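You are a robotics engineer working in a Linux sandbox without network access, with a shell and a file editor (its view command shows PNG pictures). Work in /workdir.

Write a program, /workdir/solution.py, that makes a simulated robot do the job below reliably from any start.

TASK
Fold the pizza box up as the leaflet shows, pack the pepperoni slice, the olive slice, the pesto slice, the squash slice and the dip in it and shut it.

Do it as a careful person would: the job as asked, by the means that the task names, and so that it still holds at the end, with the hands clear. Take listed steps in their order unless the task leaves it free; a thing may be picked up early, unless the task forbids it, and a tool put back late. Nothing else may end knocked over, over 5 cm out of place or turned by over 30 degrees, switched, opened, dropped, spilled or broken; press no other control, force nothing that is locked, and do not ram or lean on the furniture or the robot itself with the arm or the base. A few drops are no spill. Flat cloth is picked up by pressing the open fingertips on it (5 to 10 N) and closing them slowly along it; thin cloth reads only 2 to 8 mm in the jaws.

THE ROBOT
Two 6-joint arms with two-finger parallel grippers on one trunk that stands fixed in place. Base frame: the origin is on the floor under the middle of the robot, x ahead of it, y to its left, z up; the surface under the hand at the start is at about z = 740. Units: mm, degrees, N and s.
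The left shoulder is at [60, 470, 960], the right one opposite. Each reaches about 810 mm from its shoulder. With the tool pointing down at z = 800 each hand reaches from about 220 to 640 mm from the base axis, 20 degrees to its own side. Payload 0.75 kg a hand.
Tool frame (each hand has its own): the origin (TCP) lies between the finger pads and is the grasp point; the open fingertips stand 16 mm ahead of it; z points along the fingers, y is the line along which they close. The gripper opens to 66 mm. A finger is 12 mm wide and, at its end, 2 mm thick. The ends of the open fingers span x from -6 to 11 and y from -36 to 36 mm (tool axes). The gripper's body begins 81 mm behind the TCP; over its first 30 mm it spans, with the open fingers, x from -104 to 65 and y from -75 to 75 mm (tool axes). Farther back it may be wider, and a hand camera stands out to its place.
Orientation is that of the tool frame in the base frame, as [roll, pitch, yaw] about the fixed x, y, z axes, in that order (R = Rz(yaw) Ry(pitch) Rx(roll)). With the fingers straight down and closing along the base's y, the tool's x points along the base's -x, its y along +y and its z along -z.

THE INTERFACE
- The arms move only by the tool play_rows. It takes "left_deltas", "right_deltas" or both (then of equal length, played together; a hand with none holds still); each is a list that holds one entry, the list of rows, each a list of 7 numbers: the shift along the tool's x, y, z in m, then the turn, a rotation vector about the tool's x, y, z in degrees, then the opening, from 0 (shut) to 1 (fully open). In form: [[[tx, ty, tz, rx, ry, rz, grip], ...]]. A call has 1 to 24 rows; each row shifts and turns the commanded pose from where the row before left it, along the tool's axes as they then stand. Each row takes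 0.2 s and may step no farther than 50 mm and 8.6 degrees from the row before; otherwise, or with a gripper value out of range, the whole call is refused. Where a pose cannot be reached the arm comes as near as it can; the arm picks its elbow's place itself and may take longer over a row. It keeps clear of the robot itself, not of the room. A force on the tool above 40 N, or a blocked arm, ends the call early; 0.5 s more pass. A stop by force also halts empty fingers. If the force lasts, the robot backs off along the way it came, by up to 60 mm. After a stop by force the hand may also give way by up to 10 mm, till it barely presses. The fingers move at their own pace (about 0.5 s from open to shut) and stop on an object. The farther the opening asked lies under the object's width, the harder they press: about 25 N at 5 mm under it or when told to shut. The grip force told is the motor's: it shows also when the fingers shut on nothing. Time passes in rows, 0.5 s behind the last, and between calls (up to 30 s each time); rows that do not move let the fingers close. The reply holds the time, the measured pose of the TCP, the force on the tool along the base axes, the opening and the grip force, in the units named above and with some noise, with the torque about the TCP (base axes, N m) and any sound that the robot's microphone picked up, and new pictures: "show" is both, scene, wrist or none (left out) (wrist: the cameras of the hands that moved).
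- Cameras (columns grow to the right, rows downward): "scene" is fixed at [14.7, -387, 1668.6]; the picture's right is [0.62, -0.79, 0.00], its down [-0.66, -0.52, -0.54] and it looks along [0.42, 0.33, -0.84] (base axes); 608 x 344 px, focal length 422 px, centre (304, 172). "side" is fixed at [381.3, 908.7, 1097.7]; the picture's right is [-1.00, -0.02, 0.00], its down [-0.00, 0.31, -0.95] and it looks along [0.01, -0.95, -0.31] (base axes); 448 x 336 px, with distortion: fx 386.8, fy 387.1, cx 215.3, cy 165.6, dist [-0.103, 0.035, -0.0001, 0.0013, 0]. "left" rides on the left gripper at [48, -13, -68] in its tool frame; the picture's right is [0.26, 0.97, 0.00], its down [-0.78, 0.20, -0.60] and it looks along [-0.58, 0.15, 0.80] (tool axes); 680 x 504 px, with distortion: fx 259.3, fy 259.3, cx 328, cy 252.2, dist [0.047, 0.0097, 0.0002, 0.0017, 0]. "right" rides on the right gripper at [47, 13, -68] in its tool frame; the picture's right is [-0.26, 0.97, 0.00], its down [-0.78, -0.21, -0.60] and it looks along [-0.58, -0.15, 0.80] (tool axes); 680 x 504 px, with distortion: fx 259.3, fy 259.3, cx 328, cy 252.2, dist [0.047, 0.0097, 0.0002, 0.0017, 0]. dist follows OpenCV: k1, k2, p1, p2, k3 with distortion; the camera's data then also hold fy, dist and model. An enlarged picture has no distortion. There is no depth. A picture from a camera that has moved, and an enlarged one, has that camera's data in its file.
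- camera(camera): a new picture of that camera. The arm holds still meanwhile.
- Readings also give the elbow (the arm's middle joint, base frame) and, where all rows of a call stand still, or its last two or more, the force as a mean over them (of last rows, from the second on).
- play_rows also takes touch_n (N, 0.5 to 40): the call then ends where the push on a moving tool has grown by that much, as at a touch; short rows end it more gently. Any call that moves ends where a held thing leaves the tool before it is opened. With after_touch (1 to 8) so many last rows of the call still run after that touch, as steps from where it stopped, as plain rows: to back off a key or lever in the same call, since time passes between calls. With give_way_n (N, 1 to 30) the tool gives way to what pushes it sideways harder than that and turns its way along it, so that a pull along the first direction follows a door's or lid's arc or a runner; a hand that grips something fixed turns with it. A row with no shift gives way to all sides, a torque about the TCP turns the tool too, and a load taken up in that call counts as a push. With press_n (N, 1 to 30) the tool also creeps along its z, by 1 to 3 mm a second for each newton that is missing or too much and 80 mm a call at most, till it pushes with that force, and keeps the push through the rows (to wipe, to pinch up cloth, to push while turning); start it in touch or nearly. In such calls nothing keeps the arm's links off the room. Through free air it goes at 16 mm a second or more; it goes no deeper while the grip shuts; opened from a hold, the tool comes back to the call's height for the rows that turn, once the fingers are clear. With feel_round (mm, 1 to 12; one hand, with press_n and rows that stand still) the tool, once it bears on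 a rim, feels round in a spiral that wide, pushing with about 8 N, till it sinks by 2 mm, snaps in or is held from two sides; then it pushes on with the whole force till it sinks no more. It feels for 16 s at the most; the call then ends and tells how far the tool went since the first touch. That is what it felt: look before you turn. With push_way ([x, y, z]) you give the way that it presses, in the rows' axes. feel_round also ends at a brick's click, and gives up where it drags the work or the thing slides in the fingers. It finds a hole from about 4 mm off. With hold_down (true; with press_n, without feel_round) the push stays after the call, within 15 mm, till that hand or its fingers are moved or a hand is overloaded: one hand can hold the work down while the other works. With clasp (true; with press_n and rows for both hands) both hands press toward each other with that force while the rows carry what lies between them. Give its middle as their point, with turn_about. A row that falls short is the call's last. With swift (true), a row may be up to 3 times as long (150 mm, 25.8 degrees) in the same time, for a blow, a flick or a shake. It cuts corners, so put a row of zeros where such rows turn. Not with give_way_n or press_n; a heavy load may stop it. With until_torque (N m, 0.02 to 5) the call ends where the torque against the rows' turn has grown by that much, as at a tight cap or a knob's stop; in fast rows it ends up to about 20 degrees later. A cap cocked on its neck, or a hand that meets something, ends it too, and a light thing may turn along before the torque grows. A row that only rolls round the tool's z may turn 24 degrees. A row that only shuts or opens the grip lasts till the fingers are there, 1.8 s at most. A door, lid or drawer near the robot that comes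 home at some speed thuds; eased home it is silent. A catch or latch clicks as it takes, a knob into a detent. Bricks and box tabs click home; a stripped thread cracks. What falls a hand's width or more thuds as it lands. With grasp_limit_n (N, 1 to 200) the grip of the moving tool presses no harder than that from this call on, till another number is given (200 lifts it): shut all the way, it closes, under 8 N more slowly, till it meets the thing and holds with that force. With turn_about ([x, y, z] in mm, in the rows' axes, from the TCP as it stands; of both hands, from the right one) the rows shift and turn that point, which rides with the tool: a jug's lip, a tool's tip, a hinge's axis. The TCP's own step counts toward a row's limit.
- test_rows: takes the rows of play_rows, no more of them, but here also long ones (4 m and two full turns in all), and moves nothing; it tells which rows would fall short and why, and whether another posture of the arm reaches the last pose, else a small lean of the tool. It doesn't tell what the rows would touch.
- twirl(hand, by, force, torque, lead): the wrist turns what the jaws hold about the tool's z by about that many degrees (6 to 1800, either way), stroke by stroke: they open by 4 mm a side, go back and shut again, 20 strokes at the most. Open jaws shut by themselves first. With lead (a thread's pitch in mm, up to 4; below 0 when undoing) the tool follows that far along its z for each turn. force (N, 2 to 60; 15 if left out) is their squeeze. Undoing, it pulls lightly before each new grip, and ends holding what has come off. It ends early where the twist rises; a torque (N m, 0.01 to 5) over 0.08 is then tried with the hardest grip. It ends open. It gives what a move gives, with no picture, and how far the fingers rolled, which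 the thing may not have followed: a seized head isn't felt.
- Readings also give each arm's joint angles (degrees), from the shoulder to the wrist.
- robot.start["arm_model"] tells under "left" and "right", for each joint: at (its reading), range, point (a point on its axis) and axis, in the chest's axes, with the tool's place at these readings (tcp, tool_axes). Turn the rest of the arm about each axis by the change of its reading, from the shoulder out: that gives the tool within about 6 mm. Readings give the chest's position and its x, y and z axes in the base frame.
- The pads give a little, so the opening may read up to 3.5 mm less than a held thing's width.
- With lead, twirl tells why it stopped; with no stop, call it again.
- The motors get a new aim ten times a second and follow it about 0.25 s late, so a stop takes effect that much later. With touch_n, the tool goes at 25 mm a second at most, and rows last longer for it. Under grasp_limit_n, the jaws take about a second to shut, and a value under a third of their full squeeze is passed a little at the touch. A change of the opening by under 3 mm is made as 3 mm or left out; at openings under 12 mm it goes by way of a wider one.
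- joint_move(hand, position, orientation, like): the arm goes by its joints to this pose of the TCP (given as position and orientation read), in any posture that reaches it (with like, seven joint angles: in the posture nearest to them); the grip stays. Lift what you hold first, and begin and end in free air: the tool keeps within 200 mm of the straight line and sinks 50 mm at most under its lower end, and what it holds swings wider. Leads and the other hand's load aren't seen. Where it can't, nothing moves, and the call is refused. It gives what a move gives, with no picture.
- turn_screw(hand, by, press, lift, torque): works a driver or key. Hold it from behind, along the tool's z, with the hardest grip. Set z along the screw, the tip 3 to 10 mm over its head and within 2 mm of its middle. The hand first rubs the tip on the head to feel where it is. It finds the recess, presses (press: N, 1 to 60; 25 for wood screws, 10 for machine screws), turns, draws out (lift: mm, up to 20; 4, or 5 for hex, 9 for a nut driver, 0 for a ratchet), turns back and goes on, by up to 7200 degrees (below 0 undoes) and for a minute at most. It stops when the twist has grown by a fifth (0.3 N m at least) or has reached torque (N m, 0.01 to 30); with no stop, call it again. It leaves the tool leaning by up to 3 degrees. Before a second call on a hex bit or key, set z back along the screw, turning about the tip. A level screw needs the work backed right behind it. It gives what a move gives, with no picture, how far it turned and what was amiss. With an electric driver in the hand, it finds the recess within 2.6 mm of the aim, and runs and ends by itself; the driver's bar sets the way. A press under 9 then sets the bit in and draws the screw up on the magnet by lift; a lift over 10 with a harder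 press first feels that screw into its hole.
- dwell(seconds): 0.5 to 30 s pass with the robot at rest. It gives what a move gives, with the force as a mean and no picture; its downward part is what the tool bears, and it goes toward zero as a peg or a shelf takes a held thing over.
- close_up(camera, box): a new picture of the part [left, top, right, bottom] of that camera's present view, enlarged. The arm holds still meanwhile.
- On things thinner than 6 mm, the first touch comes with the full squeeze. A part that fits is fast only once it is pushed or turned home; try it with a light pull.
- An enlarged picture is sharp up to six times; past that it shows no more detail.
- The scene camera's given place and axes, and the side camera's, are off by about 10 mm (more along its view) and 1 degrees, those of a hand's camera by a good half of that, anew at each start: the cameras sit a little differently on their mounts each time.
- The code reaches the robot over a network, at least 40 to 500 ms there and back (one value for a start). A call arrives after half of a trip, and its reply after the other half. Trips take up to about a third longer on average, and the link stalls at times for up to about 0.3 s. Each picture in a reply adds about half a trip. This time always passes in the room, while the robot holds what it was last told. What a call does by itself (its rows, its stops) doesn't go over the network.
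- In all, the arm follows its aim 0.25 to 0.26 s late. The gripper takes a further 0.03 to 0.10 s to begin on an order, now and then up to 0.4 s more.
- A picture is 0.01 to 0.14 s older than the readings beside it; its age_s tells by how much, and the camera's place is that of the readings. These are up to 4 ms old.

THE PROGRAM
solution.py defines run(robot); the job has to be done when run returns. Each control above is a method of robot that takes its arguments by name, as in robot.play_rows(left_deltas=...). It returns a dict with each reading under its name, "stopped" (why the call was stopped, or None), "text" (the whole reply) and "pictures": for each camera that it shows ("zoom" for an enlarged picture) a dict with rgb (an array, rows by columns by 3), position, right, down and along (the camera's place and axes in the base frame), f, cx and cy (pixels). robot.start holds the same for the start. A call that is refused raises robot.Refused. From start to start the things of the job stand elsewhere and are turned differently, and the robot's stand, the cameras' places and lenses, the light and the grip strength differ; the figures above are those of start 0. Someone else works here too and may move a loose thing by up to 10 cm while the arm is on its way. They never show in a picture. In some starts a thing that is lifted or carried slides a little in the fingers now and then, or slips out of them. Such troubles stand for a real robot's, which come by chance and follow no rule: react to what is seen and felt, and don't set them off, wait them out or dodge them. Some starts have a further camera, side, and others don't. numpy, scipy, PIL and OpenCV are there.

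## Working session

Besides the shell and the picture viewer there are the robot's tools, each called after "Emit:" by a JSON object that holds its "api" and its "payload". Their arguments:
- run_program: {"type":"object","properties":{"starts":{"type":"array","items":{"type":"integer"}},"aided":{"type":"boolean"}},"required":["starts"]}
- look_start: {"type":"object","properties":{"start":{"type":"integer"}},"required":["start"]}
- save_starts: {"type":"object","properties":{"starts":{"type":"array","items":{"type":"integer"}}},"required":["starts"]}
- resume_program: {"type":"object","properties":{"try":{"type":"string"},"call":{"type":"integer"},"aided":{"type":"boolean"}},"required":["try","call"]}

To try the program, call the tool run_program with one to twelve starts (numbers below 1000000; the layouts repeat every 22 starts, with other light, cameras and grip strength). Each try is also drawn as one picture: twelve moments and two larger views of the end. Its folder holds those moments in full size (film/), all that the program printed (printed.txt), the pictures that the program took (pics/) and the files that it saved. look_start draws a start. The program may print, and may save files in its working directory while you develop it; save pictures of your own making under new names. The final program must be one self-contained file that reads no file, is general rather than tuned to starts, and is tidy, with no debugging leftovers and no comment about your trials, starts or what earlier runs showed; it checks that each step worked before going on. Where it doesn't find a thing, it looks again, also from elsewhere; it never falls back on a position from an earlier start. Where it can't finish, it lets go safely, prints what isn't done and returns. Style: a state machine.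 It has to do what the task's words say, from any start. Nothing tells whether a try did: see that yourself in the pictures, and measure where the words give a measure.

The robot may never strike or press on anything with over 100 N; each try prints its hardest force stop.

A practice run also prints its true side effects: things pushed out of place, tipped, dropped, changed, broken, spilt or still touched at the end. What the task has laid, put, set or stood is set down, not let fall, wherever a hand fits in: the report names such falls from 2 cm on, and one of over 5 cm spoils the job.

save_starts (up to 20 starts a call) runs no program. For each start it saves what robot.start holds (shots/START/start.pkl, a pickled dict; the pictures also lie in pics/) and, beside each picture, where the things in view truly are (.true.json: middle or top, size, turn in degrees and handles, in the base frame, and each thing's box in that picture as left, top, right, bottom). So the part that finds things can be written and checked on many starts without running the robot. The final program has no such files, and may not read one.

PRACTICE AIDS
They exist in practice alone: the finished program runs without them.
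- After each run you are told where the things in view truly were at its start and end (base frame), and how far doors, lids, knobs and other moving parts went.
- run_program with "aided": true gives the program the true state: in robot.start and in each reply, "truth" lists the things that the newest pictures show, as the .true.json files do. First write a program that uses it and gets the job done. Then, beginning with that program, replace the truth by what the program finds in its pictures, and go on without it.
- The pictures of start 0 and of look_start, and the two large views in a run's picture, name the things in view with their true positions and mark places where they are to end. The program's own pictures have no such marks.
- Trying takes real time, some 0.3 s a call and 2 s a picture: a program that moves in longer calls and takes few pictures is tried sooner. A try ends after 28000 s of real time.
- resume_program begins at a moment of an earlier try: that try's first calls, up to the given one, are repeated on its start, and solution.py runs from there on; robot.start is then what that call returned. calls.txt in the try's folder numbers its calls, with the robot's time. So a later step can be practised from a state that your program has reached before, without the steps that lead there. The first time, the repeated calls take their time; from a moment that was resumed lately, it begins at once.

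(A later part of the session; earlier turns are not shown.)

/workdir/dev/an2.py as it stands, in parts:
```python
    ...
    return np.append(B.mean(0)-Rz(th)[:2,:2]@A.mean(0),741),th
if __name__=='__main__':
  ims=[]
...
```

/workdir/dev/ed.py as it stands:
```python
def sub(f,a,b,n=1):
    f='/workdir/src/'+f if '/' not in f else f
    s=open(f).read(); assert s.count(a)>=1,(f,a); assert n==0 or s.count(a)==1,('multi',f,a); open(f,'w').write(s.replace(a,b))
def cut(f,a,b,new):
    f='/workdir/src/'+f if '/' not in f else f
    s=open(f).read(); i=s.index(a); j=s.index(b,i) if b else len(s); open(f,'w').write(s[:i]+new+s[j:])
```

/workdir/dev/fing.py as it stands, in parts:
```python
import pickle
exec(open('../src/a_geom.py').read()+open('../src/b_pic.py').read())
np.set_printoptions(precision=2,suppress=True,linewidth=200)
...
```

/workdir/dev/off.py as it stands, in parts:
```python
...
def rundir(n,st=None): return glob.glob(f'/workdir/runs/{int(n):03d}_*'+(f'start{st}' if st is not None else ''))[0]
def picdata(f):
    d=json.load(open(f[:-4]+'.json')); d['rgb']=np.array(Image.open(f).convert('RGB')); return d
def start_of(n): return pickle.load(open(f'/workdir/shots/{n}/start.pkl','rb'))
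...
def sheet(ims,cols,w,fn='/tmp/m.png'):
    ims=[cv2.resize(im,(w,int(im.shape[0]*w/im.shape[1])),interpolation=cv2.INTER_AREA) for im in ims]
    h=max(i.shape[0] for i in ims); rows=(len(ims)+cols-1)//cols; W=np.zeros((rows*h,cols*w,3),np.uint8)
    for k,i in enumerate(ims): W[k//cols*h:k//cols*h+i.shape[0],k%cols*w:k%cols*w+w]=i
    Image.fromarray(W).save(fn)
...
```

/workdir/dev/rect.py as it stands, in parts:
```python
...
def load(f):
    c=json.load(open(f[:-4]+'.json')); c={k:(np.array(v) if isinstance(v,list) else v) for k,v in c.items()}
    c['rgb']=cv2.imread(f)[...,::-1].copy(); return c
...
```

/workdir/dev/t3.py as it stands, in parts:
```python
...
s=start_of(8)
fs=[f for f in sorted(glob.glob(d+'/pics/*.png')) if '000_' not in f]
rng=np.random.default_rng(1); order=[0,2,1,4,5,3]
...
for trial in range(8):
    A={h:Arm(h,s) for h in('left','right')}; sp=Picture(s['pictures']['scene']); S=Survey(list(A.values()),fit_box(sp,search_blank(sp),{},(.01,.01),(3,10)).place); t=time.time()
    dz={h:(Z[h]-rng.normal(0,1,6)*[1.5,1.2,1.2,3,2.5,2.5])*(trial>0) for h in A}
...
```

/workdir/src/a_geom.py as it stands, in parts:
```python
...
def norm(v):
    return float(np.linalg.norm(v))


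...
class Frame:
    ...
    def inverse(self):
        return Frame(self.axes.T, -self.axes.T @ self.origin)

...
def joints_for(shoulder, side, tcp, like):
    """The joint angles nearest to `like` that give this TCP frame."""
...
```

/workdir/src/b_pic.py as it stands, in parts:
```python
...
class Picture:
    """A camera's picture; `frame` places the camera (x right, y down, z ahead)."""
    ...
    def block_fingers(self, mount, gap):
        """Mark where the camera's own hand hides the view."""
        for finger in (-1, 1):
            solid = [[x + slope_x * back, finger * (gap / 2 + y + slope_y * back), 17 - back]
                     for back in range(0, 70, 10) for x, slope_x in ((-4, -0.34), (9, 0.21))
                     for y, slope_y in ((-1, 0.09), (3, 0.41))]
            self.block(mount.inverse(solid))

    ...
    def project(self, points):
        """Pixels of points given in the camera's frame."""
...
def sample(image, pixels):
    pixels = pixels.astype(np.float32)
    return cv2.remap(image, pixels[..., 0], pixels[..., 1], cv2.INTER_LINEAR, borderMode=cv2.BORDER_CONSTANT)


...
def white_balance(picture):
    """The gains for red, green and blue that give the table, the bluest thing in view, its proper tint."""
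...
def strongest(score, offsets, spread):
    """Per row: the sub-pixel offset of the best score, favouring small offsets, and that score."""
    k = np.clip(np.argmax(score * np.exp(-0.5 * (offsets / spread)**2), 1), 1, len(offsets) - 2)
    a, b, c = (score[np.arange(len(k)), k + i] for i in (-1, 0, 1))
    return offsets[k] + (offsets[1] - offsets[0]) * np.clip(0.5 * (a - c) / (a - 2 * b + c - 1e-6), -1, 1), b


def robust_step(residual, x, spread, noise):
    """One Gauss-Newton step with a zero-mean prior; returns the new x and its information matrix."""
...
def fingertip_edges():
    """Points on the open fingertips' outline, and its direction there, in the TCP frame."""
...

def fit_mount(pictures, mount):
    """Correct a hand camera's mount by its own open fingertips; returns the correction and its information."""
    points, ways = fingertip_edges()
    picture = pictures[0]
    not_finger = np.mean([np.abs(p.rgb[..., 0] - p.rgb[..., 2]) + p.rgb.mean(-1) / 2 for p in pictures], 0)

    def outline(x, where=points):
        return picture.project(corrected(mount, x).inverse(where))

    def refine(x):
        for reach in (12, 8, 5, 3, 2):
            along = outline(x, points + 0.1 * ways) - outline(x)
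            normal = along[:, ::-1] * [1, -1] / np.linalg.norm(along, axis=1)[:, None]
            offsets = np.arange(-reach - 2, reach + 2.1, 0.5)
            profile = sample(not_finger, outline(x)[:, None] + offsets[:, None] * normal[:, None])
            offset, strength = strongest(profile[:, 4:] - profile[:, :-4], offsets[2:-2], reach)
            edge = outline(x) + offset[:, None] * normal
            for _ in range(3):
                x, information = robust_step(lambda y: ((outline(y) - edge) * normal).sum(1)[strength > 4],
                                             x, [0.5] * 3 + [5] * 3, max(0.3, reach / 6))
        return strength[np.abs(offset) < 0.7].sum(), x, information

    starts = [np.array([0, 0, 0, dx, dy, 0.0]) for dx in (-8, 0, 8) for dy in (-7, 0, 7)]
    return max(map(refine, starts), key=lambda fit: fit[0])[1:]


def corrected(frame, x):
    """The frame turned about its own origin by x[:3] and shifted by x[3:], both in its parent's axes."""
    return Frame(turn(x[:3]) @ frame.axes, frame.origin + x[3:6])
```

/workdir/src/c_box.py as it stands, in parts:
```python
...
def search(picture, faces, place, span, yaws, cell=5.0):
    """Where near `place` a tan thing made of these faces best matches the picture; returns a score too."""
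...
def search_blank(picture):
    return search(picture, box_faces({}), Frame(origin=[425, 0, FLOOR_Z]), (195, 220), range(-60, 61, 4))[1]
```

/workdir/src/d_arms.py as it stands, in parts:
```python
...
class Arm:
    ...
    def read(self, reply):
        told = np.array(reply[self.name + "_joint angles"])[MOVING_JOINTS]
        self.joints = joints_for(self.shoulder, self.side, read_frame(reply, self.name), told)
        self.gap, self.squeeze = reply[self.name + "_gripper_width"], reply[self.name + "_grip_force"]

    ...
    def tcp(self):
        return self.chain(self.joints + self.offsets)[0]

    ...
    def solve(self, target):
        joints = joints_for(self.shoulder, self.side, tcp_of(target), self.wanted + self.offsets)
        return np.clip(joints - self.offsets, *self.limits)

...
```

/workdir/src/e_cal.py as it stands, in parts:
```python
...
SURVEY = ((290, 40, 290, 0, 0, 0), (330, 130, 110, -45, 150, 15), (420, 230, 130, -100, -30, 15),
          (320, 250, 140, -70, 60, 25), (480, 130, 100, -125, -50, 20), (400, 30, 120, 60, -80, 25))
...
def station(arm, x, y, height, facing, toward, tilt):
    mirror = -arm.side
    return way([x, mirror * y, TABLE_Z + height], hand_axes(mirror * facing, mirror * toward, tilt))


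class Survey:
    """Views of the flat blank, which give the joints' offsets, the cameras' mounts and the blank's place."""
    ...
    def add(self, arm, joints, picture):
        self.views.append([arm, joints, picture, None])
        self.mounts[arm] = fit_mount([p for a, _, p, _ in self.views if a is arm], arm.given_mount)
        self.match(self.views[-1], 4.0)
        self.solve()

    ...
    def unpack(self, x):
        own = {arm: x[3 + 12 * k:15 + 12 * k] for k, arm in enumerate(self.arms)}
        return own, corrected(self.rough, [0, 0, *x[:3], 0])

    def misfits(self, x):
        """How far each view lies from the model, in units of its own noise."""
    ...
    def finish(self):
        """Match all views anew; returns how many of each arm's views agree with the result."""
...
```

```bash
cd /workdir; ls runs/067_start114/film runs/067_start114/pics | head -30 | tr '\n' ' '; for s in 110 111 117 118 124 129; do grep -A4 "STATE fold the far front ear" runs/067_start$s/log.txt | grep ear1 | cut -c1-170; done; python3 - <<'E'
import cv2,numpy as np
a=[cv2.imread(f'/workdir/runs/067_start114/v{n}.jpg') for n in (175,179)]
cv2.imwrite('/tmp/m.png',np.hstack(a))
E
```

```text
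runs/067_start114/film: 00_0s.png 01_24s.png 02_57s.png 03_91s.png 04_122s.png 05_156s.png 06_215s.png 07_266s.png 08_339s.png 09_425s.png 10_529s.png 11_638s.png  runs/067_start114/pics: 000_left.json 000_left.png 000_right.json 000_right.png 000_scene.json 000_scene.png 000_side.json 000_side.png 001_scene.json 001_scene.png 004_left.json 004_left.png 007_left.json 007_left.png 009_left.json [168]   ear1 o [-38.   13.5  10.7] i [-102.4   13.2   24.2] miss [2.5 0.6 2.6] gap 65.8 0.1 F [-13. -12.   4.] | ns=79.8 ffe=119.6 fs=77.6 nbe=87.9 fbe=86.7
[206]   ear1 o [-38.3  14.1   9.6] i [-102.9   13.7   23. ] miss [2.1 1.2 1.4] gap 66.0 0.1 F [-12. -12.   3.] | ns=77.9 nbe=85.9 fs=76.7 ffe=119.9 fbe=84.9
[151]   ear1 o [-39.7  13.7   7.8] i [-104.3   13.4   20.9] miss [ 0.7  0.8 -0.5] gap 65.9 0.1 F [-14. -13.   3.] | ns=79.6 nbe=87 fbe=86.9 fs=77.9 ffe=119.6
[149]   ear1 o [-39.6  14.4   8.4] i [-104.3   14.1   21.9] miss [0.7 1.5 0.3] gap 66.1 0.1 F [-13. -12.   3.] | ns=76.1 ffe=119.5 nbe=84.7 fs=80.1 fbe=83
[177]   ear1 o [-36.5  14.6  10.2] i [-101.1   14.4   23.4] miss [3.9 1.8 1.9] gap 65.9 0.0 F [-13. -12.   4.] | ns=81.8 nbe=88.5 fbe=87.1 fs=77.8 ffe=121
[238]   ear1 o [-39.4  13.    8.9] i [-103.8   13.    22.3] miss [1.  0.2 0.7] gap 65.8 0.0 F [-14. -13.   3.] | ns=78.5 ffe=120.3 fs=78.2 nbe=86.1 fbe=88.7
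```

View /tmp/m.png

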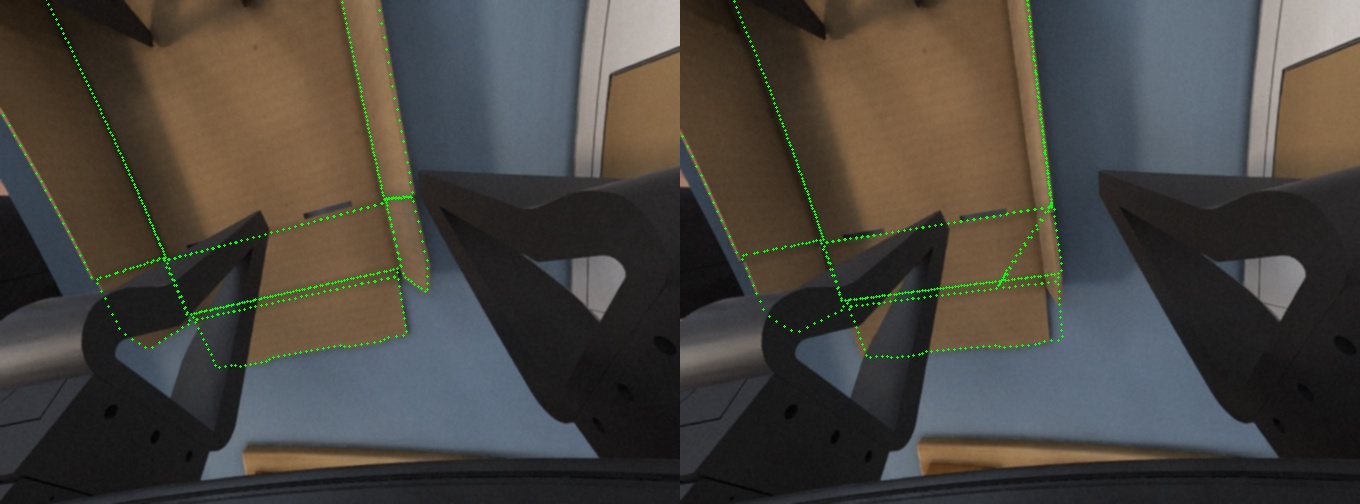

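```bash
cd /workdir; python3 - <<'E'
import glob,re
for d in sorted(glob.glob('runs/0[56]*_start*')):
    try: L=open(d+'/log.txt').read().split('\n')
    except: continue
    st=''
    for i,l in enumerate(L):
        if 'STATE' in l: st=l.split('the ')[-1].split(' t=')[0]
        if ' ear1 ' in l and 'front' in st:
            m=re.search(r'miss \[(.*?)\]',l); v=[float(x) for x in m[1].split()]
            k=''.join(w[0] for w in st.split()); s=k[0]+'s'
            T=dict(re.findall(r'(\w+)=(-?[\d.]+)',L[i-1].split('|')[-1])); A=dict(re.findall(r'(\w+)=(-?[\d.]+)',l.split('|')[-1]))
            if k=='ffe' or max(map(abs,v))>8: print(d[5:],k,'before',T.get(s),T.get(k,0),T.get('fw',0),'after',A.get(s),A.get(k),'miss %.0f'%max(map(abs,v)),end=' | ')
E
```

```text
058_start0 ffe before 77.8 -1.1 0 after 79.6 120.6 miss 2 | 058_start14 ffe before 76.4 -1.1 0 after 80.1 118.2 miss 1 | 058_start19 ffe before 77.7 -1.2 0 after 78.3 120.3 miss 4 | 058_start7 ffe before 77.2 -1.2 0 after 69.2 117.6 miss 2 | 059_start1 ffe before 76.2 -1 0 after 77 118.9 miss 1 | 059_start19 ffe before 76.4 -1.3 0 after 76.7 119.2 miss 2 | 059_start2 ffe before 76.5 -1.3 0 after 78.9 120.1 miss 2 | 059_start4 ffe before 76.2 -1.3 0 after 78 120.6 miss 3 | 061_start25 ffe before 77.7 -1.1 0 after 80.7 118.5 miss 2 | 061_start28 ffe before 78.1 -1 0 after 80 120.4 miss 2 | 061_start31 ffe before 76.1 -0.8 0 after 79.1 118.1 miss 1 | 061_start32 ffe before 76.1 0 0 after 76.1 121.8 miss 3 | 061_start33 ffe before 78.5 -1 0 after 79.8 118.5 miss 4 | 061_start35 ffe before 76.5 -1.3 0 after 77.3 120.1 miss 2 | 061_start37 ffe before 76 -0.9 0 after 77.3 118.4 miss 1 | 065_start33 ffe before 78.2 -1.1 0 after 74.1 117.8 miss 2 | 065_start34 ffe before 75.9 0 0 after 71.9 116.9 miss 1 | 065_start38 ffe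 before 77.9 -1.1 0 after 79.3 118.8 miss 3 | 065_start39 ffe before 77.1 -1.3 0 after 78.5 118.8 miss 2 | 065_start40 ffe before 78.5 -1 0 after 78.8 120.4 miss 2 | 065_start42 ffe before 77.7 -1.1 0 after 71.5 118 miss 3 | 065_start43 ffe before 77.3 -1.1 0 after 77.3 117.7 miss 1 | 067_start110 ffe before 78.3 -1 0 after 77.6 119.6 miss 3 | 067_start111 ffe before 76.4 -1.1 0 after 76.7 119.9 miss 2 | 067_start112 ffe before 76 -0.9 0 after 77.8 120.5 miss 2 | 067_start114 ffe before 76.4 -1.3 0 after 76.5 3.8 miss 30 | 067_start114 ffe before 73.9 -1.5 0 after 75.9 6.1 miss 32 | 067_start114 ffe before 79.8 1 0 after 79.8 4.8 miss 31 | 067_start114 ffe before 79.7 1.1 0 after 79.7 3.1 miss 33 | 067_start114 ffe before 79.7 1.2 0 after 79.7 2.9 miss 33 | 067_start117 ffe before 76.7 -0.8 0 after 77.9 119.6 miss 1 | 067_start118 ffe before 77.9 -1.1 0 after 80.1 119.5 miss 2 | 067_start124 ffe before 76.7 -1.3 0 after 77.8 121 miss 4 | 067_start129 ffe before 79.4 -1.3 0 after 78.2 120.3 miss 1 | 
```

```bash
cd /workdir; head -8 runs/067_start114/log.txt | cut -c1-250; grep slid runs/067_start114/log.txt | cut -c1-100; echo; head -14 runs/067_start129/log.txt | cut -c1-250; for s in 110 111 112 117 118 124 129; do echo $s $(grep slid runs/067_start$s/log.txt | sed -E 's/.*miss \[ *[-0-9.]+ +[-0-9.]+ +([-0-9.]+) *\].*/\1/' | tr '\n' ' '); done
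```

```text
[0] STATE survey the blank t=0
[30] [np.int64(6), np.int64(5)] [-0.7 -0.3  0.5 -0.3  0.2 -3.8] [ 0.8  0.1 -2.3 -2.8  1.7 -1.3]
[32]  see l 208 266 [382.9  59.7] 21.4  | T ([380.0, 55.0], 21.0, 0) 
[32] END survey the blank True  ([380.0, 55.0], 21.0, 0)
[32] STATE find the board t=75
[35] board 2.0341236014917423 [ 480. -325.  740.] -6.999999999999999
[35] END find the board True  ([380.0, 55.0], 21.0, 0)
[35] STATE fold the near side t=80
[40]   slid [498.2 329.1 744.8] miss [6.2 4.1 0.4] gap 3.1 1.7 F [-15.   2.  14.] | 
[40]   slid [424.1 -97.4 754.2] miss [2.1 2.6 9.8] gap 1.4 0.0 F [10.  4. 14.] | 
[46]   slid [426.6 326.7 744.7] miss [4.6 1.7 0.3] gap 3.8 2.6 F [-15.   1.  17.] | 
[46]   slid [422.3 -97.8 754.1] miss [0.3 2.2 9.7] gap 2.6 0.0 F [10.  4. 12.] | 
[94]   slid [400.5 324.5 744.7] miss [-1.5 -0.5  0.3] gap 1.7 0.0 F [11.  2.  5.] | 
[94]   slid [ 404.4 -100.5  753.9] miss [ 2.4 -0.5  9.5] gap 1.4 0.0 F [12.  3. 14.] | 
[245]   slid [400.  328.8 744.7] miss [-0.   3.8  0.3] gap 1.9 0.1 F [10.  2.  5.] | ffe=1.1
[245]   slid [403.6 -94.4 754. ] miss [3.6 5.6 9.6] gap 4.6 3.4 F [-18.  -9.  26.] | ffe=1.1
[268]   slid [400.9 329.2 744.6] miss [0.9 4.2 0.2] gap 2.9 0.0 F [12.  4.  5.] | ffe=1.2
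[268]   slid [402.  -93.7 754.1] miss [2.  6.3 9.7] gap 4.8 3.7 F [-18.  -8.  28.] | ffe=1.2

[0] STATE survey the blank t=0
[30] [np.int64(6), np.int64(0)] [ 0.6  0.1 -0.1  1.9  1.3 -5.1] [ 1.  -0.3  3.2 -0.1 -3.   5.3]
[32]  see l 175 185 [343.7 -11.9] -24.0  | T ([358.0, -4.0], -22.0, 0) 
[32] END survey the blank False  ([358.0, -4.0], -22.0, 0)
[32] STATE survey the blank t=87
[66] [np.int64(6), np.int64(0)] [ 0.8 -0.1  0.1  1.9  1.2 -4.6] [ 1.2 -0.2  3.4 -0.3 -3.3  6. ]
[68]  see l 178 187 [342.1 -12. ] -24.1  | T ([358.0, -4.0], -22.0, 0) 
[68] END survey the blank False  ([358.0, -4.0], -22.0, 0)
[68] STATE survey the blank t=180
[102] [np.int64(6), np.int64(6)] [-0.8 -0.  -0.1  1.9  1.4 -4.6] [ 0.4 -0.3  1.   0.1 -1.4  4.1]
[104]  see l 183 190 [354.9  -3.7] -22.5  | T ([358.0, -4.0], -22.0, 0) 
[104] END survey the blank True  ([358.0, -4.0], -22.0, 0)
[104] STATE find the board t=272
[107] board 1.5939244310863032 [ 387.5 -307.5  740. ] 5.0
110 0.1 0.9 -0. 0.9 0.1 0.5 0.2 0.7 0.1 2.4 0.4 0.7
111 -0.6 0.2 -0.4 0. -0.4 -0.1 -0.4 -0.1 -0.6 1.1 -0.3 0.2
112 1. -0.1 1.1 0.2 1.1 0.4 0.6 1.3 0.5 0.4
117 -2.4 -0.5 -1.8 -0.7 -1.5 -0.5 -1. -0.1 -1. -0.3 -1.2 -0.5
118 -1.3 -0.9 -0.9 -0.8 -0.7 -0.1 -0.3 -0.5 -0.6 -0.9
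124 -1.3 -0.1 -1. -0.3 -1.2 -0.3 -0.6 1. -0.5 -0.1
129 0.7 -1.6 0.8 -1.5 1. -1.6 0.6 -1.6 0.3 -0.7 0.5 -1.4 0.4 -1.2 0.3 -1.4 0.3 -1.2 0.5 -1.4
```

```bash
cd /workdir; cat dev/off.py; ls dev; ls runs/067_start114/pics | grep png | head -20 | tr '\n' ' '; cat runs/067_start114/pics/004_left.json
```

```text
import pickle,sys,glob,json,time
from PIL import Image
import os
exec(''.join(open(f'/workdir/src/{n}').read() for n in sorted(os.listdir('/workdir/src')) if n.endswith('.py') and n[0]<'z'))
np.set_printoptions(precision=1,suppress=True,linewidth=200)
def rundir(n,st=None): return glob.glob(f'/workdir/runs/{int(n):03d}_*'+(f'start{st}' if st is not None else ''))[0]
def picdata(f):
    d=json.load(open(f[:-4]+'.json')); d['rgb']=np.array(Image.open(f).convert('RGB')); return d
def start_of(n): return pickle.load(open(f'/workdir/shots/{n}/start.pkl','rb'))
def overlay(p,frame,angles={},col=(0,255,0),img=None):
    img=np.ascontiguousarray(p.rgb.clip(0,255).astype(np.uint8)) if img is None else img
    pts=p.frame.inverse(frame(rim_points(angles)))
    for (x,y),z in zip(p.project(pts),pts[:,2]):
        if z>15 and abs(x)<2000 and abs(y)<2000: cv2.circle(img,(int(round(x)),int(round(y))),1,col,-1)
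    return img
def sheet(ims,cols,w,fn='/tmp/m.png'):
    ims=[cv2.resize(im,(w,int(im.shape[0]*w/im.shape[1])),interpolation=cv2.INTER_AREA) for im in ims]
    h=max(i.shape[0] for i in ims); rows=(len(ims)+cols-1)//cols; W=np.zeros((rows*h,cols*w,3),np.uint8)
    for k,i in enumerate(ims): W[k//cols*h:k//cols*h+i.shape[0],k%cols*w:k%cols*w+w]=i
    Image.fromarray(W).save(fn)
def load_pic(d):
    p=Picture.__new__(Picture); p.__dict__.update(d); p.rgb=p.rgb.astype(np.float32); p.frame=Frame(*p.frame); return p
def food_cases(run,st=None):
    for f in sorted(glob.glob(rundir(run,st)+'/f[0-9]*.pkl')):
        name,p,pl,t=pickle.load(open(f,'rb')); yield int(os.path.basename(f)[1:4]),name,load_pic(p),Frame(*pl),t
an2.py
an3.py
an4.py
an5.py
an6.py
build.py
e1.py
e2.py
e3.py
e4.py
e5.py
e6.py
e7.py
ed.py
ex.py
final.py
fing.py
kin.py
lg.sh
lib0.py
mock.py
mock_x.py
mont.py
mot.py
off.py
p1.py
p2.py
rect.py
sm.py
t2.py
t3.py
t4.py
t5.py
t_cal.py
t_search.py
top.py
vis0.py
wb.py
x1.py
x2.py
x3.py
x_cal.py
x_dev.py
x_raw.py
000_left.png 000_right.png 000_scene.png 000_side.png 001_scene.png 004_left.png 007_left.png 009_left.png 012_left.png 014_left.png 018_left.png 022_right.png 025_right.png 027_right.png 030_right.png 032_right.png 036_right.png 041_left.png 044_right.png 047_left.png {"position": [247.3, 23.8, 1110.6], "right": [-0.2579, 0.9661, 0.0034], "down": [0.7765, 0.2052, 0.5957], "along": [0.5748, 0.1563, -0.8033], "f": 259.3, "cx": 328.0, "cy": 252.2, "fy": 259.3, "dist": [0.047, 0.0097, 0.0002, 0.0017, 0], "model": "radial", "age_s": 0.041}
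```

```bash
cd /workdir; cat dev/t3.py; cat > dev/t6.py <<'E'
# replay the survey of a run folder offline: t6.py RUN START
from off import *
def replay(d,verbose=False):
    st=int(d.split('start')[-1]); s0=start_of(st%22)
    P=sorted(glob.glob(d+'/pics/*.png'))
    start=dict(s0); start['pictures']={n:picdata(f'{d}/pics/000_{n}.png') for n in('scene','left','right')}
    import types
    class U(pickle.Unpickler):
        def persistent_load(s,k): return None if k=='robot' else globals()[k]
    job=U(open(d+'/ck000.pkl','rb')).load()[0]
    gains=getattr(job.rig,'gains',None) or {n:white_balance(Picture(start['pictures'][n])) for n in('scene','left','right')}
    sv=Survey([job.left,job.right],search_blank(Picture(picdata(d+'/pics/001_scene.png'),None,gains['scene'])))
    if verbose: print('rough',sv.place.origin,sv.place.yaw)
    for arm in (job.left,job.right):
        F=[f for f in P if f.endswith(arm.name+'.png')][1:7]
        for f,view in zip(F,SURVEY):
            dat=picdata(f); tcp=Picture(dat).frame@arm.given_mount.inverse
            arm.joints=joints_for(arm.shoulder,arm.side,tcp,arm.solve(station(arm,*view)))
            p=Picture(dat,arm.tcp@arm.mount,gains[arm.name]); p.block_fingers(arm.mount,66)
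            sv.add(arm,arm.joints,p)
            if verbose: print(arm.name,sv.views[-1][3] is not None,'mount',sv.mounts[arm][0],'off',arm.offsets,'place',sv.place.origin[:2],'%.1f'%sv.place.yaw,np.mean(sv.misfits(sv.x)**2,1))
    good=sv.finish()
    return sv,job,good
if __name__=='__main__':
    sv,job,good=replay(rundir(sys.argv[1],sys.argv[2]),True)
    print(list(good.values()),np.mean(sv.misfits(sv.x)**2,1),sv.place.origin,sv.place.yaw)
    for a,y in sv.unpack(sv.x)[0].items(): print(y)
E
cd dev; time python3 t6.py 67 114; python3 t6.py 67 129
```

```text
exec(open('off.py').read())
d=rundir(18); LOG,V,M=pickle.load(open(d+'/LOG.pkl','rb'))
s=start_of(8)
fs=[f for f in sorted(glob.glob(d+'/pics/*.png')) if '000_' not in f]
rng=np.random.default_rng(1); order=[0,2,1,4,5,3]
Z={'left':np.array([1.5,.9,-1,-4.8,1,-1.3]),'right':np.array([-.5,.2,0,.6,.6,1.7])}
for trial in range(8):
    A={h:Arm(h,s) for h in('left','right')}; sp=Picture(s['pictures']['scene']); S=Survey(list(A.values()),fit_box(sp,search_blank(sp),{},(.01,.01),(3,10)).place); t=time.time()
    dz={h:(Z[h]-rng.normal(0,1,6)*[1.5,1.2,1.2,3,2.5,2.5])*(trial>0) for h in A}
    for i in order+[6+k for k in order]:
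        h,q=V[i][:2]; q=q+dz[h]; a=A[h]
        S.add(a,q,Picture(picdata(fs[i]),a.chain(q+a.offsets)[0]@a.mount))
    e0=S.misfits(S.x); S.finish(); e=np.sqrt(np.mean(S.misfits(S.x)**2,1))
    print(len(e0),np.array(e),S.place.origin[:2],S.place.yaw.round(1),[a.offsets+dz[h] for h,a in A.items()],'%.0fs'%(time.time()-t))
rough [390.   15.  741.2] 20.0
left True mount [-0.  -0.3  0.3 -4.1  2.9  3.7] off [ 1.2  0.4 -0.7  0.1  0.9 -1.8] place [367.8  48.5] 21.4 [0.]
left True mount [-0.  -0.3  0.3 -4.1  2.9  3.7] off [ 0.6 -0.   0.1 -0.2  0.3 -4.8] place [374.6  49.1] 19.3 [0.6 0.3]
left True mount [-0.  -0.3  0.3 -4.1  3.   3.7] off [ 0.7 -0.2  0.3 -0.2  0.3 -4.3] place [373.3  49.7] 19.6 [0.8 0.5 0. ]
left True mount [-0.  -0.3  0.3 -4.1  3.   3.7] off [ 0.8 -0.4  0.8 -0.1  0.  -3.9] place [372.3  50.2] 20.0 [1.  0.7 0.2 0.4]
left True mount [-0.  -0.2  0.3 -4.1  2.9  3.7] off [ 0.8 -0.3  0.6 -0.2  0.1 -3.9] place [372.8  50.1] 20.0 [1.2 0.6 0.1 0.5 0.1]
left True mount [-0.1 -0.2  0.2 -4.1  2.9  3.7] off [ 0.8 -0.2  0.4 -0.2  0.2 -3.9] place [373.3  50.1] 19.9 [1.4 0.5 0.3 0.8 0.1 2.9]
right True mount [-0.1 -0.2  1.3 -0.5 -0.  -4.8] off [ 2.3 -0.8 -1.1 -2.8  2.4  1.9] place [372.7  49.4] 19.8 [1.4 0.4 0.3 0.8 0.1 3.  0.1]
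right True mount [-0.1 -0.2  1.3 -0.6 -0.  -4.8] off [ 1.2 -1.7  0.6 -2.7  0.7  0.2] place [377.   53.2] 20.4 [1.2 0.5 0.3 0.9 0.1 2.8 5.9 1.3]
right True mount [-0.  -0.1  1.3 -0.6  0.1 -4.8] off [ 0.7 -0.8 -1.1 -2.7  1.3 -1. ] place [381.   56.6] 20.9 [1.2 0.6 0.3 1.  0.1 2.8 8.2 1.3 1.9]
right True mount [-0.1 -0.1  1.3 -0.6  0.1 -4.9] off [ 0.8  0.2 -2.4 -2.8  1.6 -1.5] place [384.5  59.2] 21.4 [1.2 0.5 0.3 1.  0.1 2.8 4.1 5.6 2.9 3. ]
right True mount [-0.  -0.1  1.3 -0.6  0.1 -4.9] off [ 0.6  0.1 -2.5 -2.7  1.8 -1.6] place [384.   58.7] 21.3 [1.2 0.5 0.3 0.9 0.1 2.8 6.4 4.5 1.  6.4 1.8]
right True mount [-0.1 -0.2  1.3 -0.5 -0.  -4.9] off [ 0.7  0.  -2.2 -2.8  1.7 -1.3] place [383.6  58.7] 21.3 [ 1.2  0.6  0.3  1.   0.1  2.8  6.   3.3  1.8  5.8  3.2 15.4]
[np.int64(6), np.int64(5)] [ 1.2  0.5  0.3  1.1  0.1  2.6  5.7  3.3  2.2  6.   3.1 15. ] [383.5  58.7 741.2] 21.25427049450964
[-0.7 -0.3  0.5 -0.2  0.2 -4.  -0.  -0.3  0.3 -4.   3.   3.7]
[ 0.7  0.  -2.2 -2.8  1.7 -1.3  0.3 -0.2  1.5 -0.4  0.7 -5. ]
rough [345.   15.  741.2] -20.0
left True mount [  0.6  -1.   -0.1 -13.6   1.5   0.7] off [-0.  -0.5  0.7  2.   1.3 -0.4] place [350.   -0.6] -19.2 [0.]
left True mount [  0.1  -1.   -0.6 -14.    0.4   0.7] off [-0.8 -0.7  1.1  2.   1.  -3.7] place [354.4  -1.4] -21.2 [0.5 0.5]
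left True mount [  0.2  -1.   -0.6 -13.9   0.4   0.7] off [-1.1 -0.  -0.   1.9  1.1 -4.5] place [358.1  -3.9] -21.6 [0.7 0.7 0.6]
left True mount [  0.3  -0.9  -0.5 -14.    0.7   0.6] off [-1.   0.1 -0.2  1.8  1.1 -4.5] place [358.4  -4.7] -21.7 [0.6 0.8 0.6 0.7]
left True mount [  0.6  -0.9   0.1 -13.7   1.7   0.6] off [-1.3  0.2 -0.4  1.8  1.2 -4.4] place [360.3  -4. ] -21.7 [0.8 0.9 0.5 0.8 0.6]
left True mount [  0.3  -1.   -0.5 -13.9   0.7   0.6] off [-1.3  0.3 -0.5  1.9  1.4 -4.8] place [359.9  -3.9] -21.8 [0.7 0.9 0.6 0.9 0.9 1.5]
right True mount [ -0.3  -0.3  -0.2 -14.8  -3.3   1.5] off [-0.4  0.5 -0.3  0.2 -0.3  1.5] place [361.2  -3.1] -21.6 [0.7 0.9 0.5 0.9 0.9 1.5 0. ]
right True mount [ -0.5  -0.4  -0.9 -12.6  -2.1  -3.2] off [-0.4  1.3 -1.1  0.  -0.2  2.2] place [360.2  -2.8] -21.7 [0.7 0.9 0.7 1.  0.9 1.4 2.  0.9]
right True mount [ -0.2  -0.3  -0.1 -10.6   2.5 -11.7] off [-0.5  1.7 -0.2  0.4 -1.3  1.8] place [356.2  -4.8] -22.2 [ 0.7  0.9  0.8  1.1  0.9  1.3 14.9  3.4 43.4]
right True mount [-0.  -0.5 -0.1 -9.3  3.  -8.6] off [-0.   0.3  1.5  0.4 -1.5  3.2] place [348.9  -8.2] -23.1 [ 0.8  0.9  1.1  1.3  0.9  1.3 14.3  9.4 29.7  3.2]
right True mount [ -0.2  -0.6  -0.4  -7.2   4.5 -12.7] off [ 0.9 -0.6  3.5 -0.1 -3.3  5.1] place [341.7 -13.1] -24.0 [ 0.8  0.9  0.9  1.1  1.   1.3 46.  47.4  3.7 17.5  8.8]
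right True mount [ -0.3  -0.5  -0.5  -7.1   4.3 -12.7] off [ 1.  -0.3  3.2 -0.1 -3.   5.3] place [342.4 -11.7] -23.9 [ 0.9  0.9  1.2  1.3  1.   1.3 37.1 48.3  6.8 13.6 13.  16.3]
[np.int64(6), np.int64(0)] [ 0.8  0.9  1.1  1.5  0.8  1.3 36.3 48.5  6.8 13.6 13.4 16.4] [342.6 -11.8 741.2] -23.86124126185135
[  0.6  -0.   -0.1   1.9   1.3  -5.1   0.   -0.8  -0.6 -14.1   0.3   0.7]
[  1.   -0.3   3.2  -0.1  -2.9   5.3   0.8   0.   -0.   -8.3   6.3 -12. ]
real	0m17.401s
user	0m17.413s
sys	0m0.104s
```

```bash
cd /workdir/dev; cat > t7.py <<'E'
from off import *
def pics(d,name):
    class U(pickle.Unpickler):
        def persistent_load(s,k): return None if k=='robot' else globals()[k]
    job=U(open(d+'/ck000.pkl','rb')).load()[0]
    st={n:picdata(f'{d}/pics/000_{n}.png') for n in('left','right')}
    F=[f for f in sorted(glob.glob(d+'/pics/*.png')) if f.endswith(name+'.png')][1:7]
    a=job.rig.arms[name]
    return [Picture(picdata(f),None,white_balance(Picture(st[name]))) for f in F],getattr(a,'given_mount',a.mount)
def draw(ps,mount,x,box=(150,130,560,330),k=2):
    img=np.mean([np.abs(p.rgb[...,0]-p.rgb[...,2])+p.rgb.mean(-1)/2 for p in ps],0)
    img=np.repeat((img*3).clip(0,255).astype(np.uint8)[...,None],3,2)[box[1]:box[3],box[0]:box[2]]
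    img=cv2.resize(img,None,fx=k,fy=k,interpolation=cv2.INTER_CUBIC)
    for q in ps[0].project(corrected(mount,x).inverse(fingertip_edges()[0])): cv2.circle(img,tuple(np.round((q-box[:2]+.5)*k-.5).astype(int)),1,(255,0,0),-1)
    return img
if __name__=='__main__':
    ims=[]
    for r,s,n in((67,114,'right'),(67,129,'right'),(67,129,'left'),(67,110,'right')):
        ps,m=pics(rundir(r,s),n); x,_=fit_mount(ps,m); print(x); ims.append(draw(ps,m,x))
    sheet(ims,2,820)
E
python3 t7.py
```

```text
[-0.1 -0.2  1.3 -0.5 -0.  -4.9]
[ -0.3  -0.5  -0.5  -7.1   4.3 -12.7]
[  0.3  -1.   -0.5 -13.9   0.7   0.6]
[-0.1  0.5  0.4  8.4  5.2  0.8]
```

View /tmp/m.png

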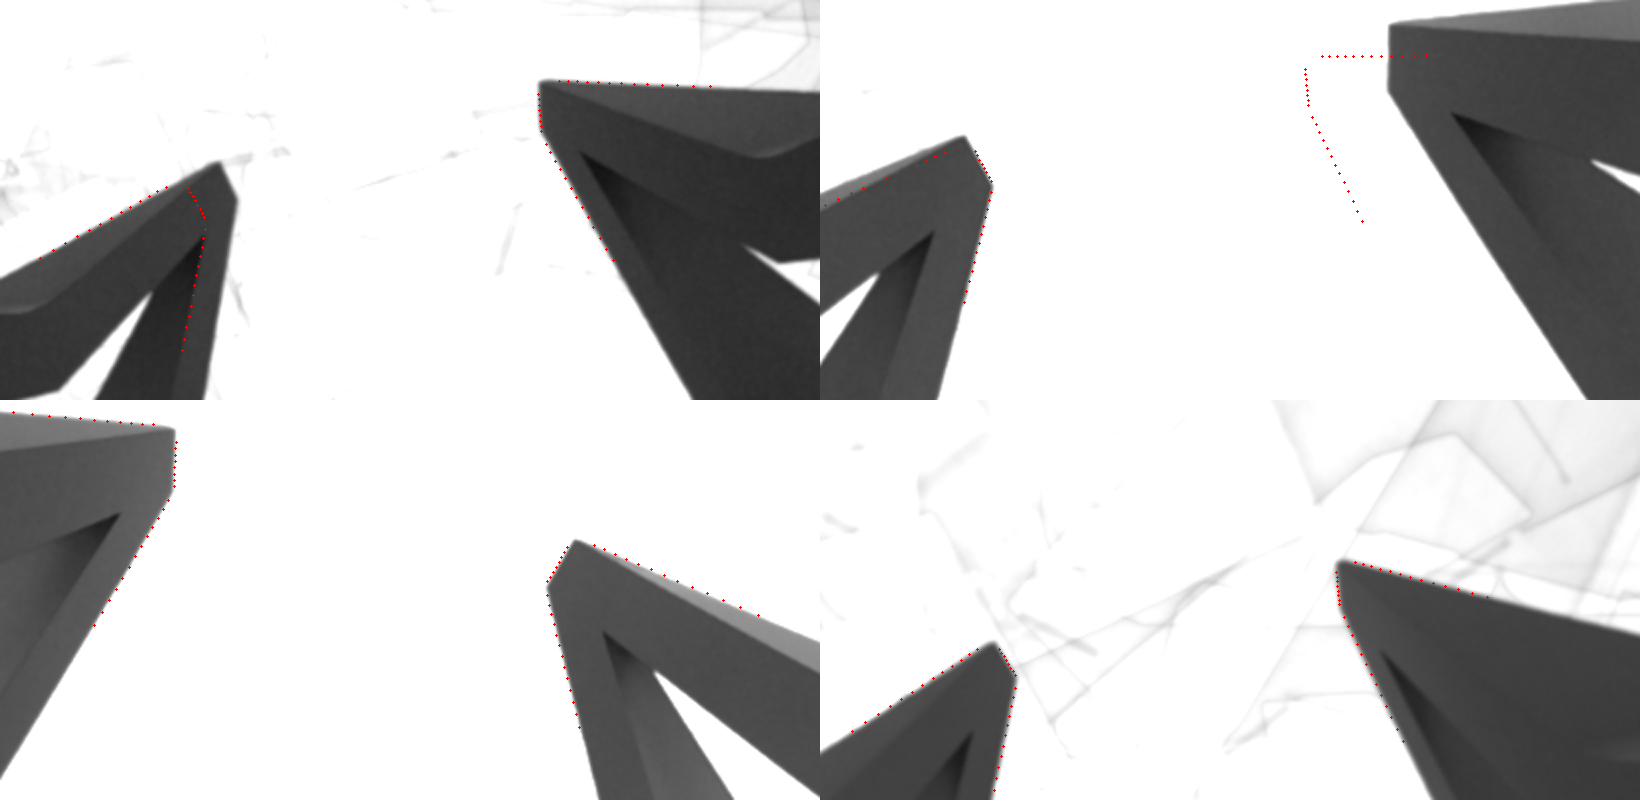

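```bash
cd /workdir/dev; cp ../src/b_pic.py /tmp/b_old.py; python3 - <<'E'
from ed import *
cut('b_pic.py','def fit_mount(','def corrected(','''def fit_mount(pictures, mount):
    """Correct a hand camera's mount by its own open fingertips; returns the correction and its information."""
    points, ways = fingertip_edges()
    picture = pictures[0]
    not_finger = np.mean([np.abs(p.rgb[..., 0] - p.rgb[..., 2]) + p.rgb.mean(-1) / 2 for p in pictures], 0)

    def outline(x, where=points):
        return picture.project(corrected(mount, x).inverse(where))

    def normals(x):
        along = outline(x, points + 0.1 * ways) - outline(x)
        return along[:, ::-1] * [1, -1] / np.linalg.norm(along, axis=1)[:, None]

    def refine(x):
        for reach in (8, 5, 3, 2):
            normal, offsets = normals(x), np.arange(-reach - 2, reach + 2.1, 0.5)
            profile = sample(not_finger, outline(x)[:, None] + offsets[:, None] * normal[:, None])
            offset, strength = strongest(profile[:, 4:] - profile[:, :-4], offsets[2:-2], reach)
            edge = outline(x) + offset[:, None] * normal
            for _ in range(3):
                x, information = robust_step(lambda y: ((outline(y) - edge) * normal).sum(1)[strength > 4],
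                                             x, [0.5] * 3 + [5] * 3, max(0.3, reach / 6))
        return strength[np.abs(offset) < 0.7].sum(), x, information

    shifts = np.array(list(product(np.arange(-21, 22, 1.5), repeat=3)))
    pixels, across = outline(np.zeros(6), points - shifts[:, None]), 4 * normals(np.zeros(6))
    contrast = (sample(not_finger, pixels + across) - sample(not_finger, pixels - across)).sum(1)
    starts = np.pad(shifts[np.argsort(-contrast)[:5]], ((0, 0), (3, 0)))
    return max(map(refine, starts), key=lambda fit: fit[0])[1:]


''')
E
cat > t8.py <<'E'
from t7 import *
src=open('/tmp/b_old.py').read(); g=dict(globals()); exec(src,g); old=g['fit_mount']
seen=set(); t=0
def quality(ps,m,x):
    nf=np.mean([np.abs(p.rgb[...,0]-p.rgb[...,2])+p.rgb.mean(-1)/2 for p in ps],0); P,W=fingertip_edges(); o=lambda w:ps[0].project(corrected(m,x).inverse(w))
    al=o(P+.1*W)-o(P); n=al[:,::-1]*[1,-1]/np.linalg.norm(al,axis=1)[:,None]
    c=(sample(nf,(o(P)+2*n)[None])-sample(nf,(o(P)-2*n)[None]))[0]; return np.mean(c>.3*np.percentile(c,80))
for d in sorted(glob.glob('/workdir/runs/0[56]*_start*'),reverse=True):
    s=d.split('start')[-1]
    if s in seen or not os.path.exists(d+'/ck000.pkl') or not os.path.exists(d+'/pics/001_scene.png'): continue
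    seen.add(s)
    for n in('left','right'):
        try: ps,m=pics(d,n)
        except Exception as e: print(d,repr(e)[:50]); break
        t0=time.time(); x=fit_mount(ps,m)[0]; t=time.time()-t0; x1=fit_mount(ps[:1],m)[0]; y=old(ps,m)[0]
        q=quality(ps,m,x)
        if q<.99 or abs(x-y)[3:].max()>.7 or abs(x-x1)[3:].max()>1.5: print(s,n,x,'%.2f'%q,'old',y,'%.2f'%quality(ps,m,y),'one',x1)
print(len(seen),t)
E
python3 t8.py
```

```text
129 right [  0.4  -0.4  -0.2 -15.3  -3.5   4.4] 1.00 old [ -0.3  -0.5  -0.5  -7.1   4.3 -12.7] 0.31 one [  0.4  -0.5  -0.2 -15.3  -3.5   4.4]
114 right [  0.3  -0.    0.    3.8  -3.2 -17.4] 1.00 old [-0.1 -0.2  1.3 -0.5 -0.  -4.9] 0.69 one [  0.4  -0.    0.    3.8  -3.1 -17.3]
30 0.1713542938232422
```

```bash
cd /workdir/dev; python3 - <<'E'
from ed import *
sub('b_pic.py','np.arange(-21, 22, 1.5)','np.arange(-27, 28, 1.8)')
E
python3 t8.py; nproc; cat > t9.py <<'E'
from t6 import *
from multiprocessing import Pool
def f(d):
    try: sv,job,good=replay(d)
    except Exception as e: return d+repr(e)[:60]
    return '%s %s'%(d.split('start')[-1],np.mean(sv.misfits(sv.x)**2,1))
seen={}
for d in sorted(glob.glob('/workdir/runs/0[56]*_start*')):
    if os.path.exists(d+'/ck000.pkl') and os.path.exists(d+'/pics/001_scene.png') and int(d.split('/')[-1][:3])>=58: seen[d.split('start')[-1]]=d
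with Pool(4) as p: print('\n'.join(p.map(f,list(seen.values()))))
E
OMP_NUM_THREADS=1 python3 t9.py
```

```text
129 right [  0.4  -0.4  -0.2 -15.3  -3.5   4.4] 1.00 old [ -0.3  -0.5  -0.5  -7.1   4.3 -12.7] 0.31 one [  0.4  -0.4  -0.2 -15.3  -3.5   4.4]
114 right [  0.3  -0.    0.    3.8  -3.1 -17.4] 1.00 old [-0.1 -0.2  1.3 -0.5 -0.  -4.9] 0.69 one [  0.4  -0.    0.    3.8  -3.1 -17.3]
30 0.233565092086792
2
0 [0.4 0.3 1.4 0.3 1.1 0.5 3.3 0.3 0.4 0.4 0.3 2. ]
14 [1.6 0.2 0.5 0.6 0.1 1.  0.4 0.1 0.6 0.2 0.2 0.1]
19 [0.8 1.  2.5 1.3 0.9 2.5 0.9 0.9 0.7 0.7 1.1 3.5]
2 [0.5 0.7 2.3 0.4 0.9 0.7 0.7 0.3 0.3 1.3 0.6 1.3]
3 [1.1 0.8 0.8 1.9 1.2 4.3 1.3 0.9 2.  1.3 3.1 1.9]
7 [0.5 0.2 0.4 1.2 0.5 1.9 1.6 0.1 0.1 0.5 0.2 0.2]
1 [1.  0.5 1.6 0.6 0.8 0.3 0.6 0.1 0.4 0.1 0.6 1.6]
10 [1.1 0.3 0.2 0.6 0.1 1.8 1.  0.1 0.5 0.8 0.2 0.5]
4 [1.1 0.8 0.5 0.3 0.3 6.7 0.7 0.4 0.7 0.7 0.2 1.2]
25 [2.8 0.3 0.7 1.8 1.4 1.4 0.5 0.4 0.9 0.2 1.1 0.9]
28 [1.1 0.3 0.2 0.3 0.1 1.3 0.9 0.3 0.3 1.6 1.1 1. ]
31 [0.6 0.9 0.8 1.5 0.9 2.4 1.1 0.5 1.  0.4 0.2 0.7]
32 [0.7 0.2 0.1 0.4 0.1 1.7 0.8 0.2 0.4 0.5 0.  0.2]
33 [3.4 0.3 3.6 1.1 0.8 1.4 0.4 0.3 0.4 1.2 1.  2.3]
34 [2.7 1.  0.6 1.8 0.6 3.4 0.1 0.2 0.3 0.6 0.3 1.6]
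35 [0.7 0.4 1.1 0.3 0.6 5.1 2.3 0.3 0.4 1.1 0.3 2.4]
37 [0.4 0.5 2.9 0.3 0.6 2.7 0.3 0.4 0.6 1.1 0.5 2.6]
38 [2.8 0.9 1.7 1.3 1.  3.9 0.5 0.3 0.5 1.1 0.6 2.6]
39 [3.9 0.7 2.  1.8 1.  1.6 1.2 0.4 1.6 0.9 0.8 1.1]
40 [0.6 0.2 0.1 0.3 0.3 3.3 0.  0.1 0.2 0.2 0.1 0.7]
42 [0.4 0.1 0.3 0.3 0.1 0.9 2.1 0.3 0.6 0.5 0.7 0.7]
43 [0.3 0.5 0.6 0.5 0.9 1.1 1.6 0.1 1.3 0.8 0.6 1. ]
110 [1.8 0.4 4.  2.  0.5 1.  2.3 0.4 0.5 0.4 1.  3.1]
111 [1.8 0.7 1.  0.9 1.5 1.8 0.5 0.1 0.6 0.2 1.1 1.9]
112 [0.8 1.  3.4 0.5 1.3 1.5 0.7 0.2 0.3 0.9 1.1 2. ]
114 [1.6 0.5 0.3 0.8 0.1 2.9 0.5 0.1 0.5 0.3 0.4 1. ]
117 [0.4 0.1 0.6 1.7 1.1 3.  1.4 0.3 0.1 0.6 0.3 0.5]
118 [0.5 0.9 0.5 0.5 0.2 0.6 0.4 0.3 0.4 0.9 0.2 1.4]
124 [2.9 0.3 1.3 1.7 0.4 2.7 0.6 0.3 1.6 1.  0.7 0.8]
129 [0.9 1.  1.2 1.4 0.9 1.4 0.3 0.4 0.9 0.7 0.8 2.2]
```

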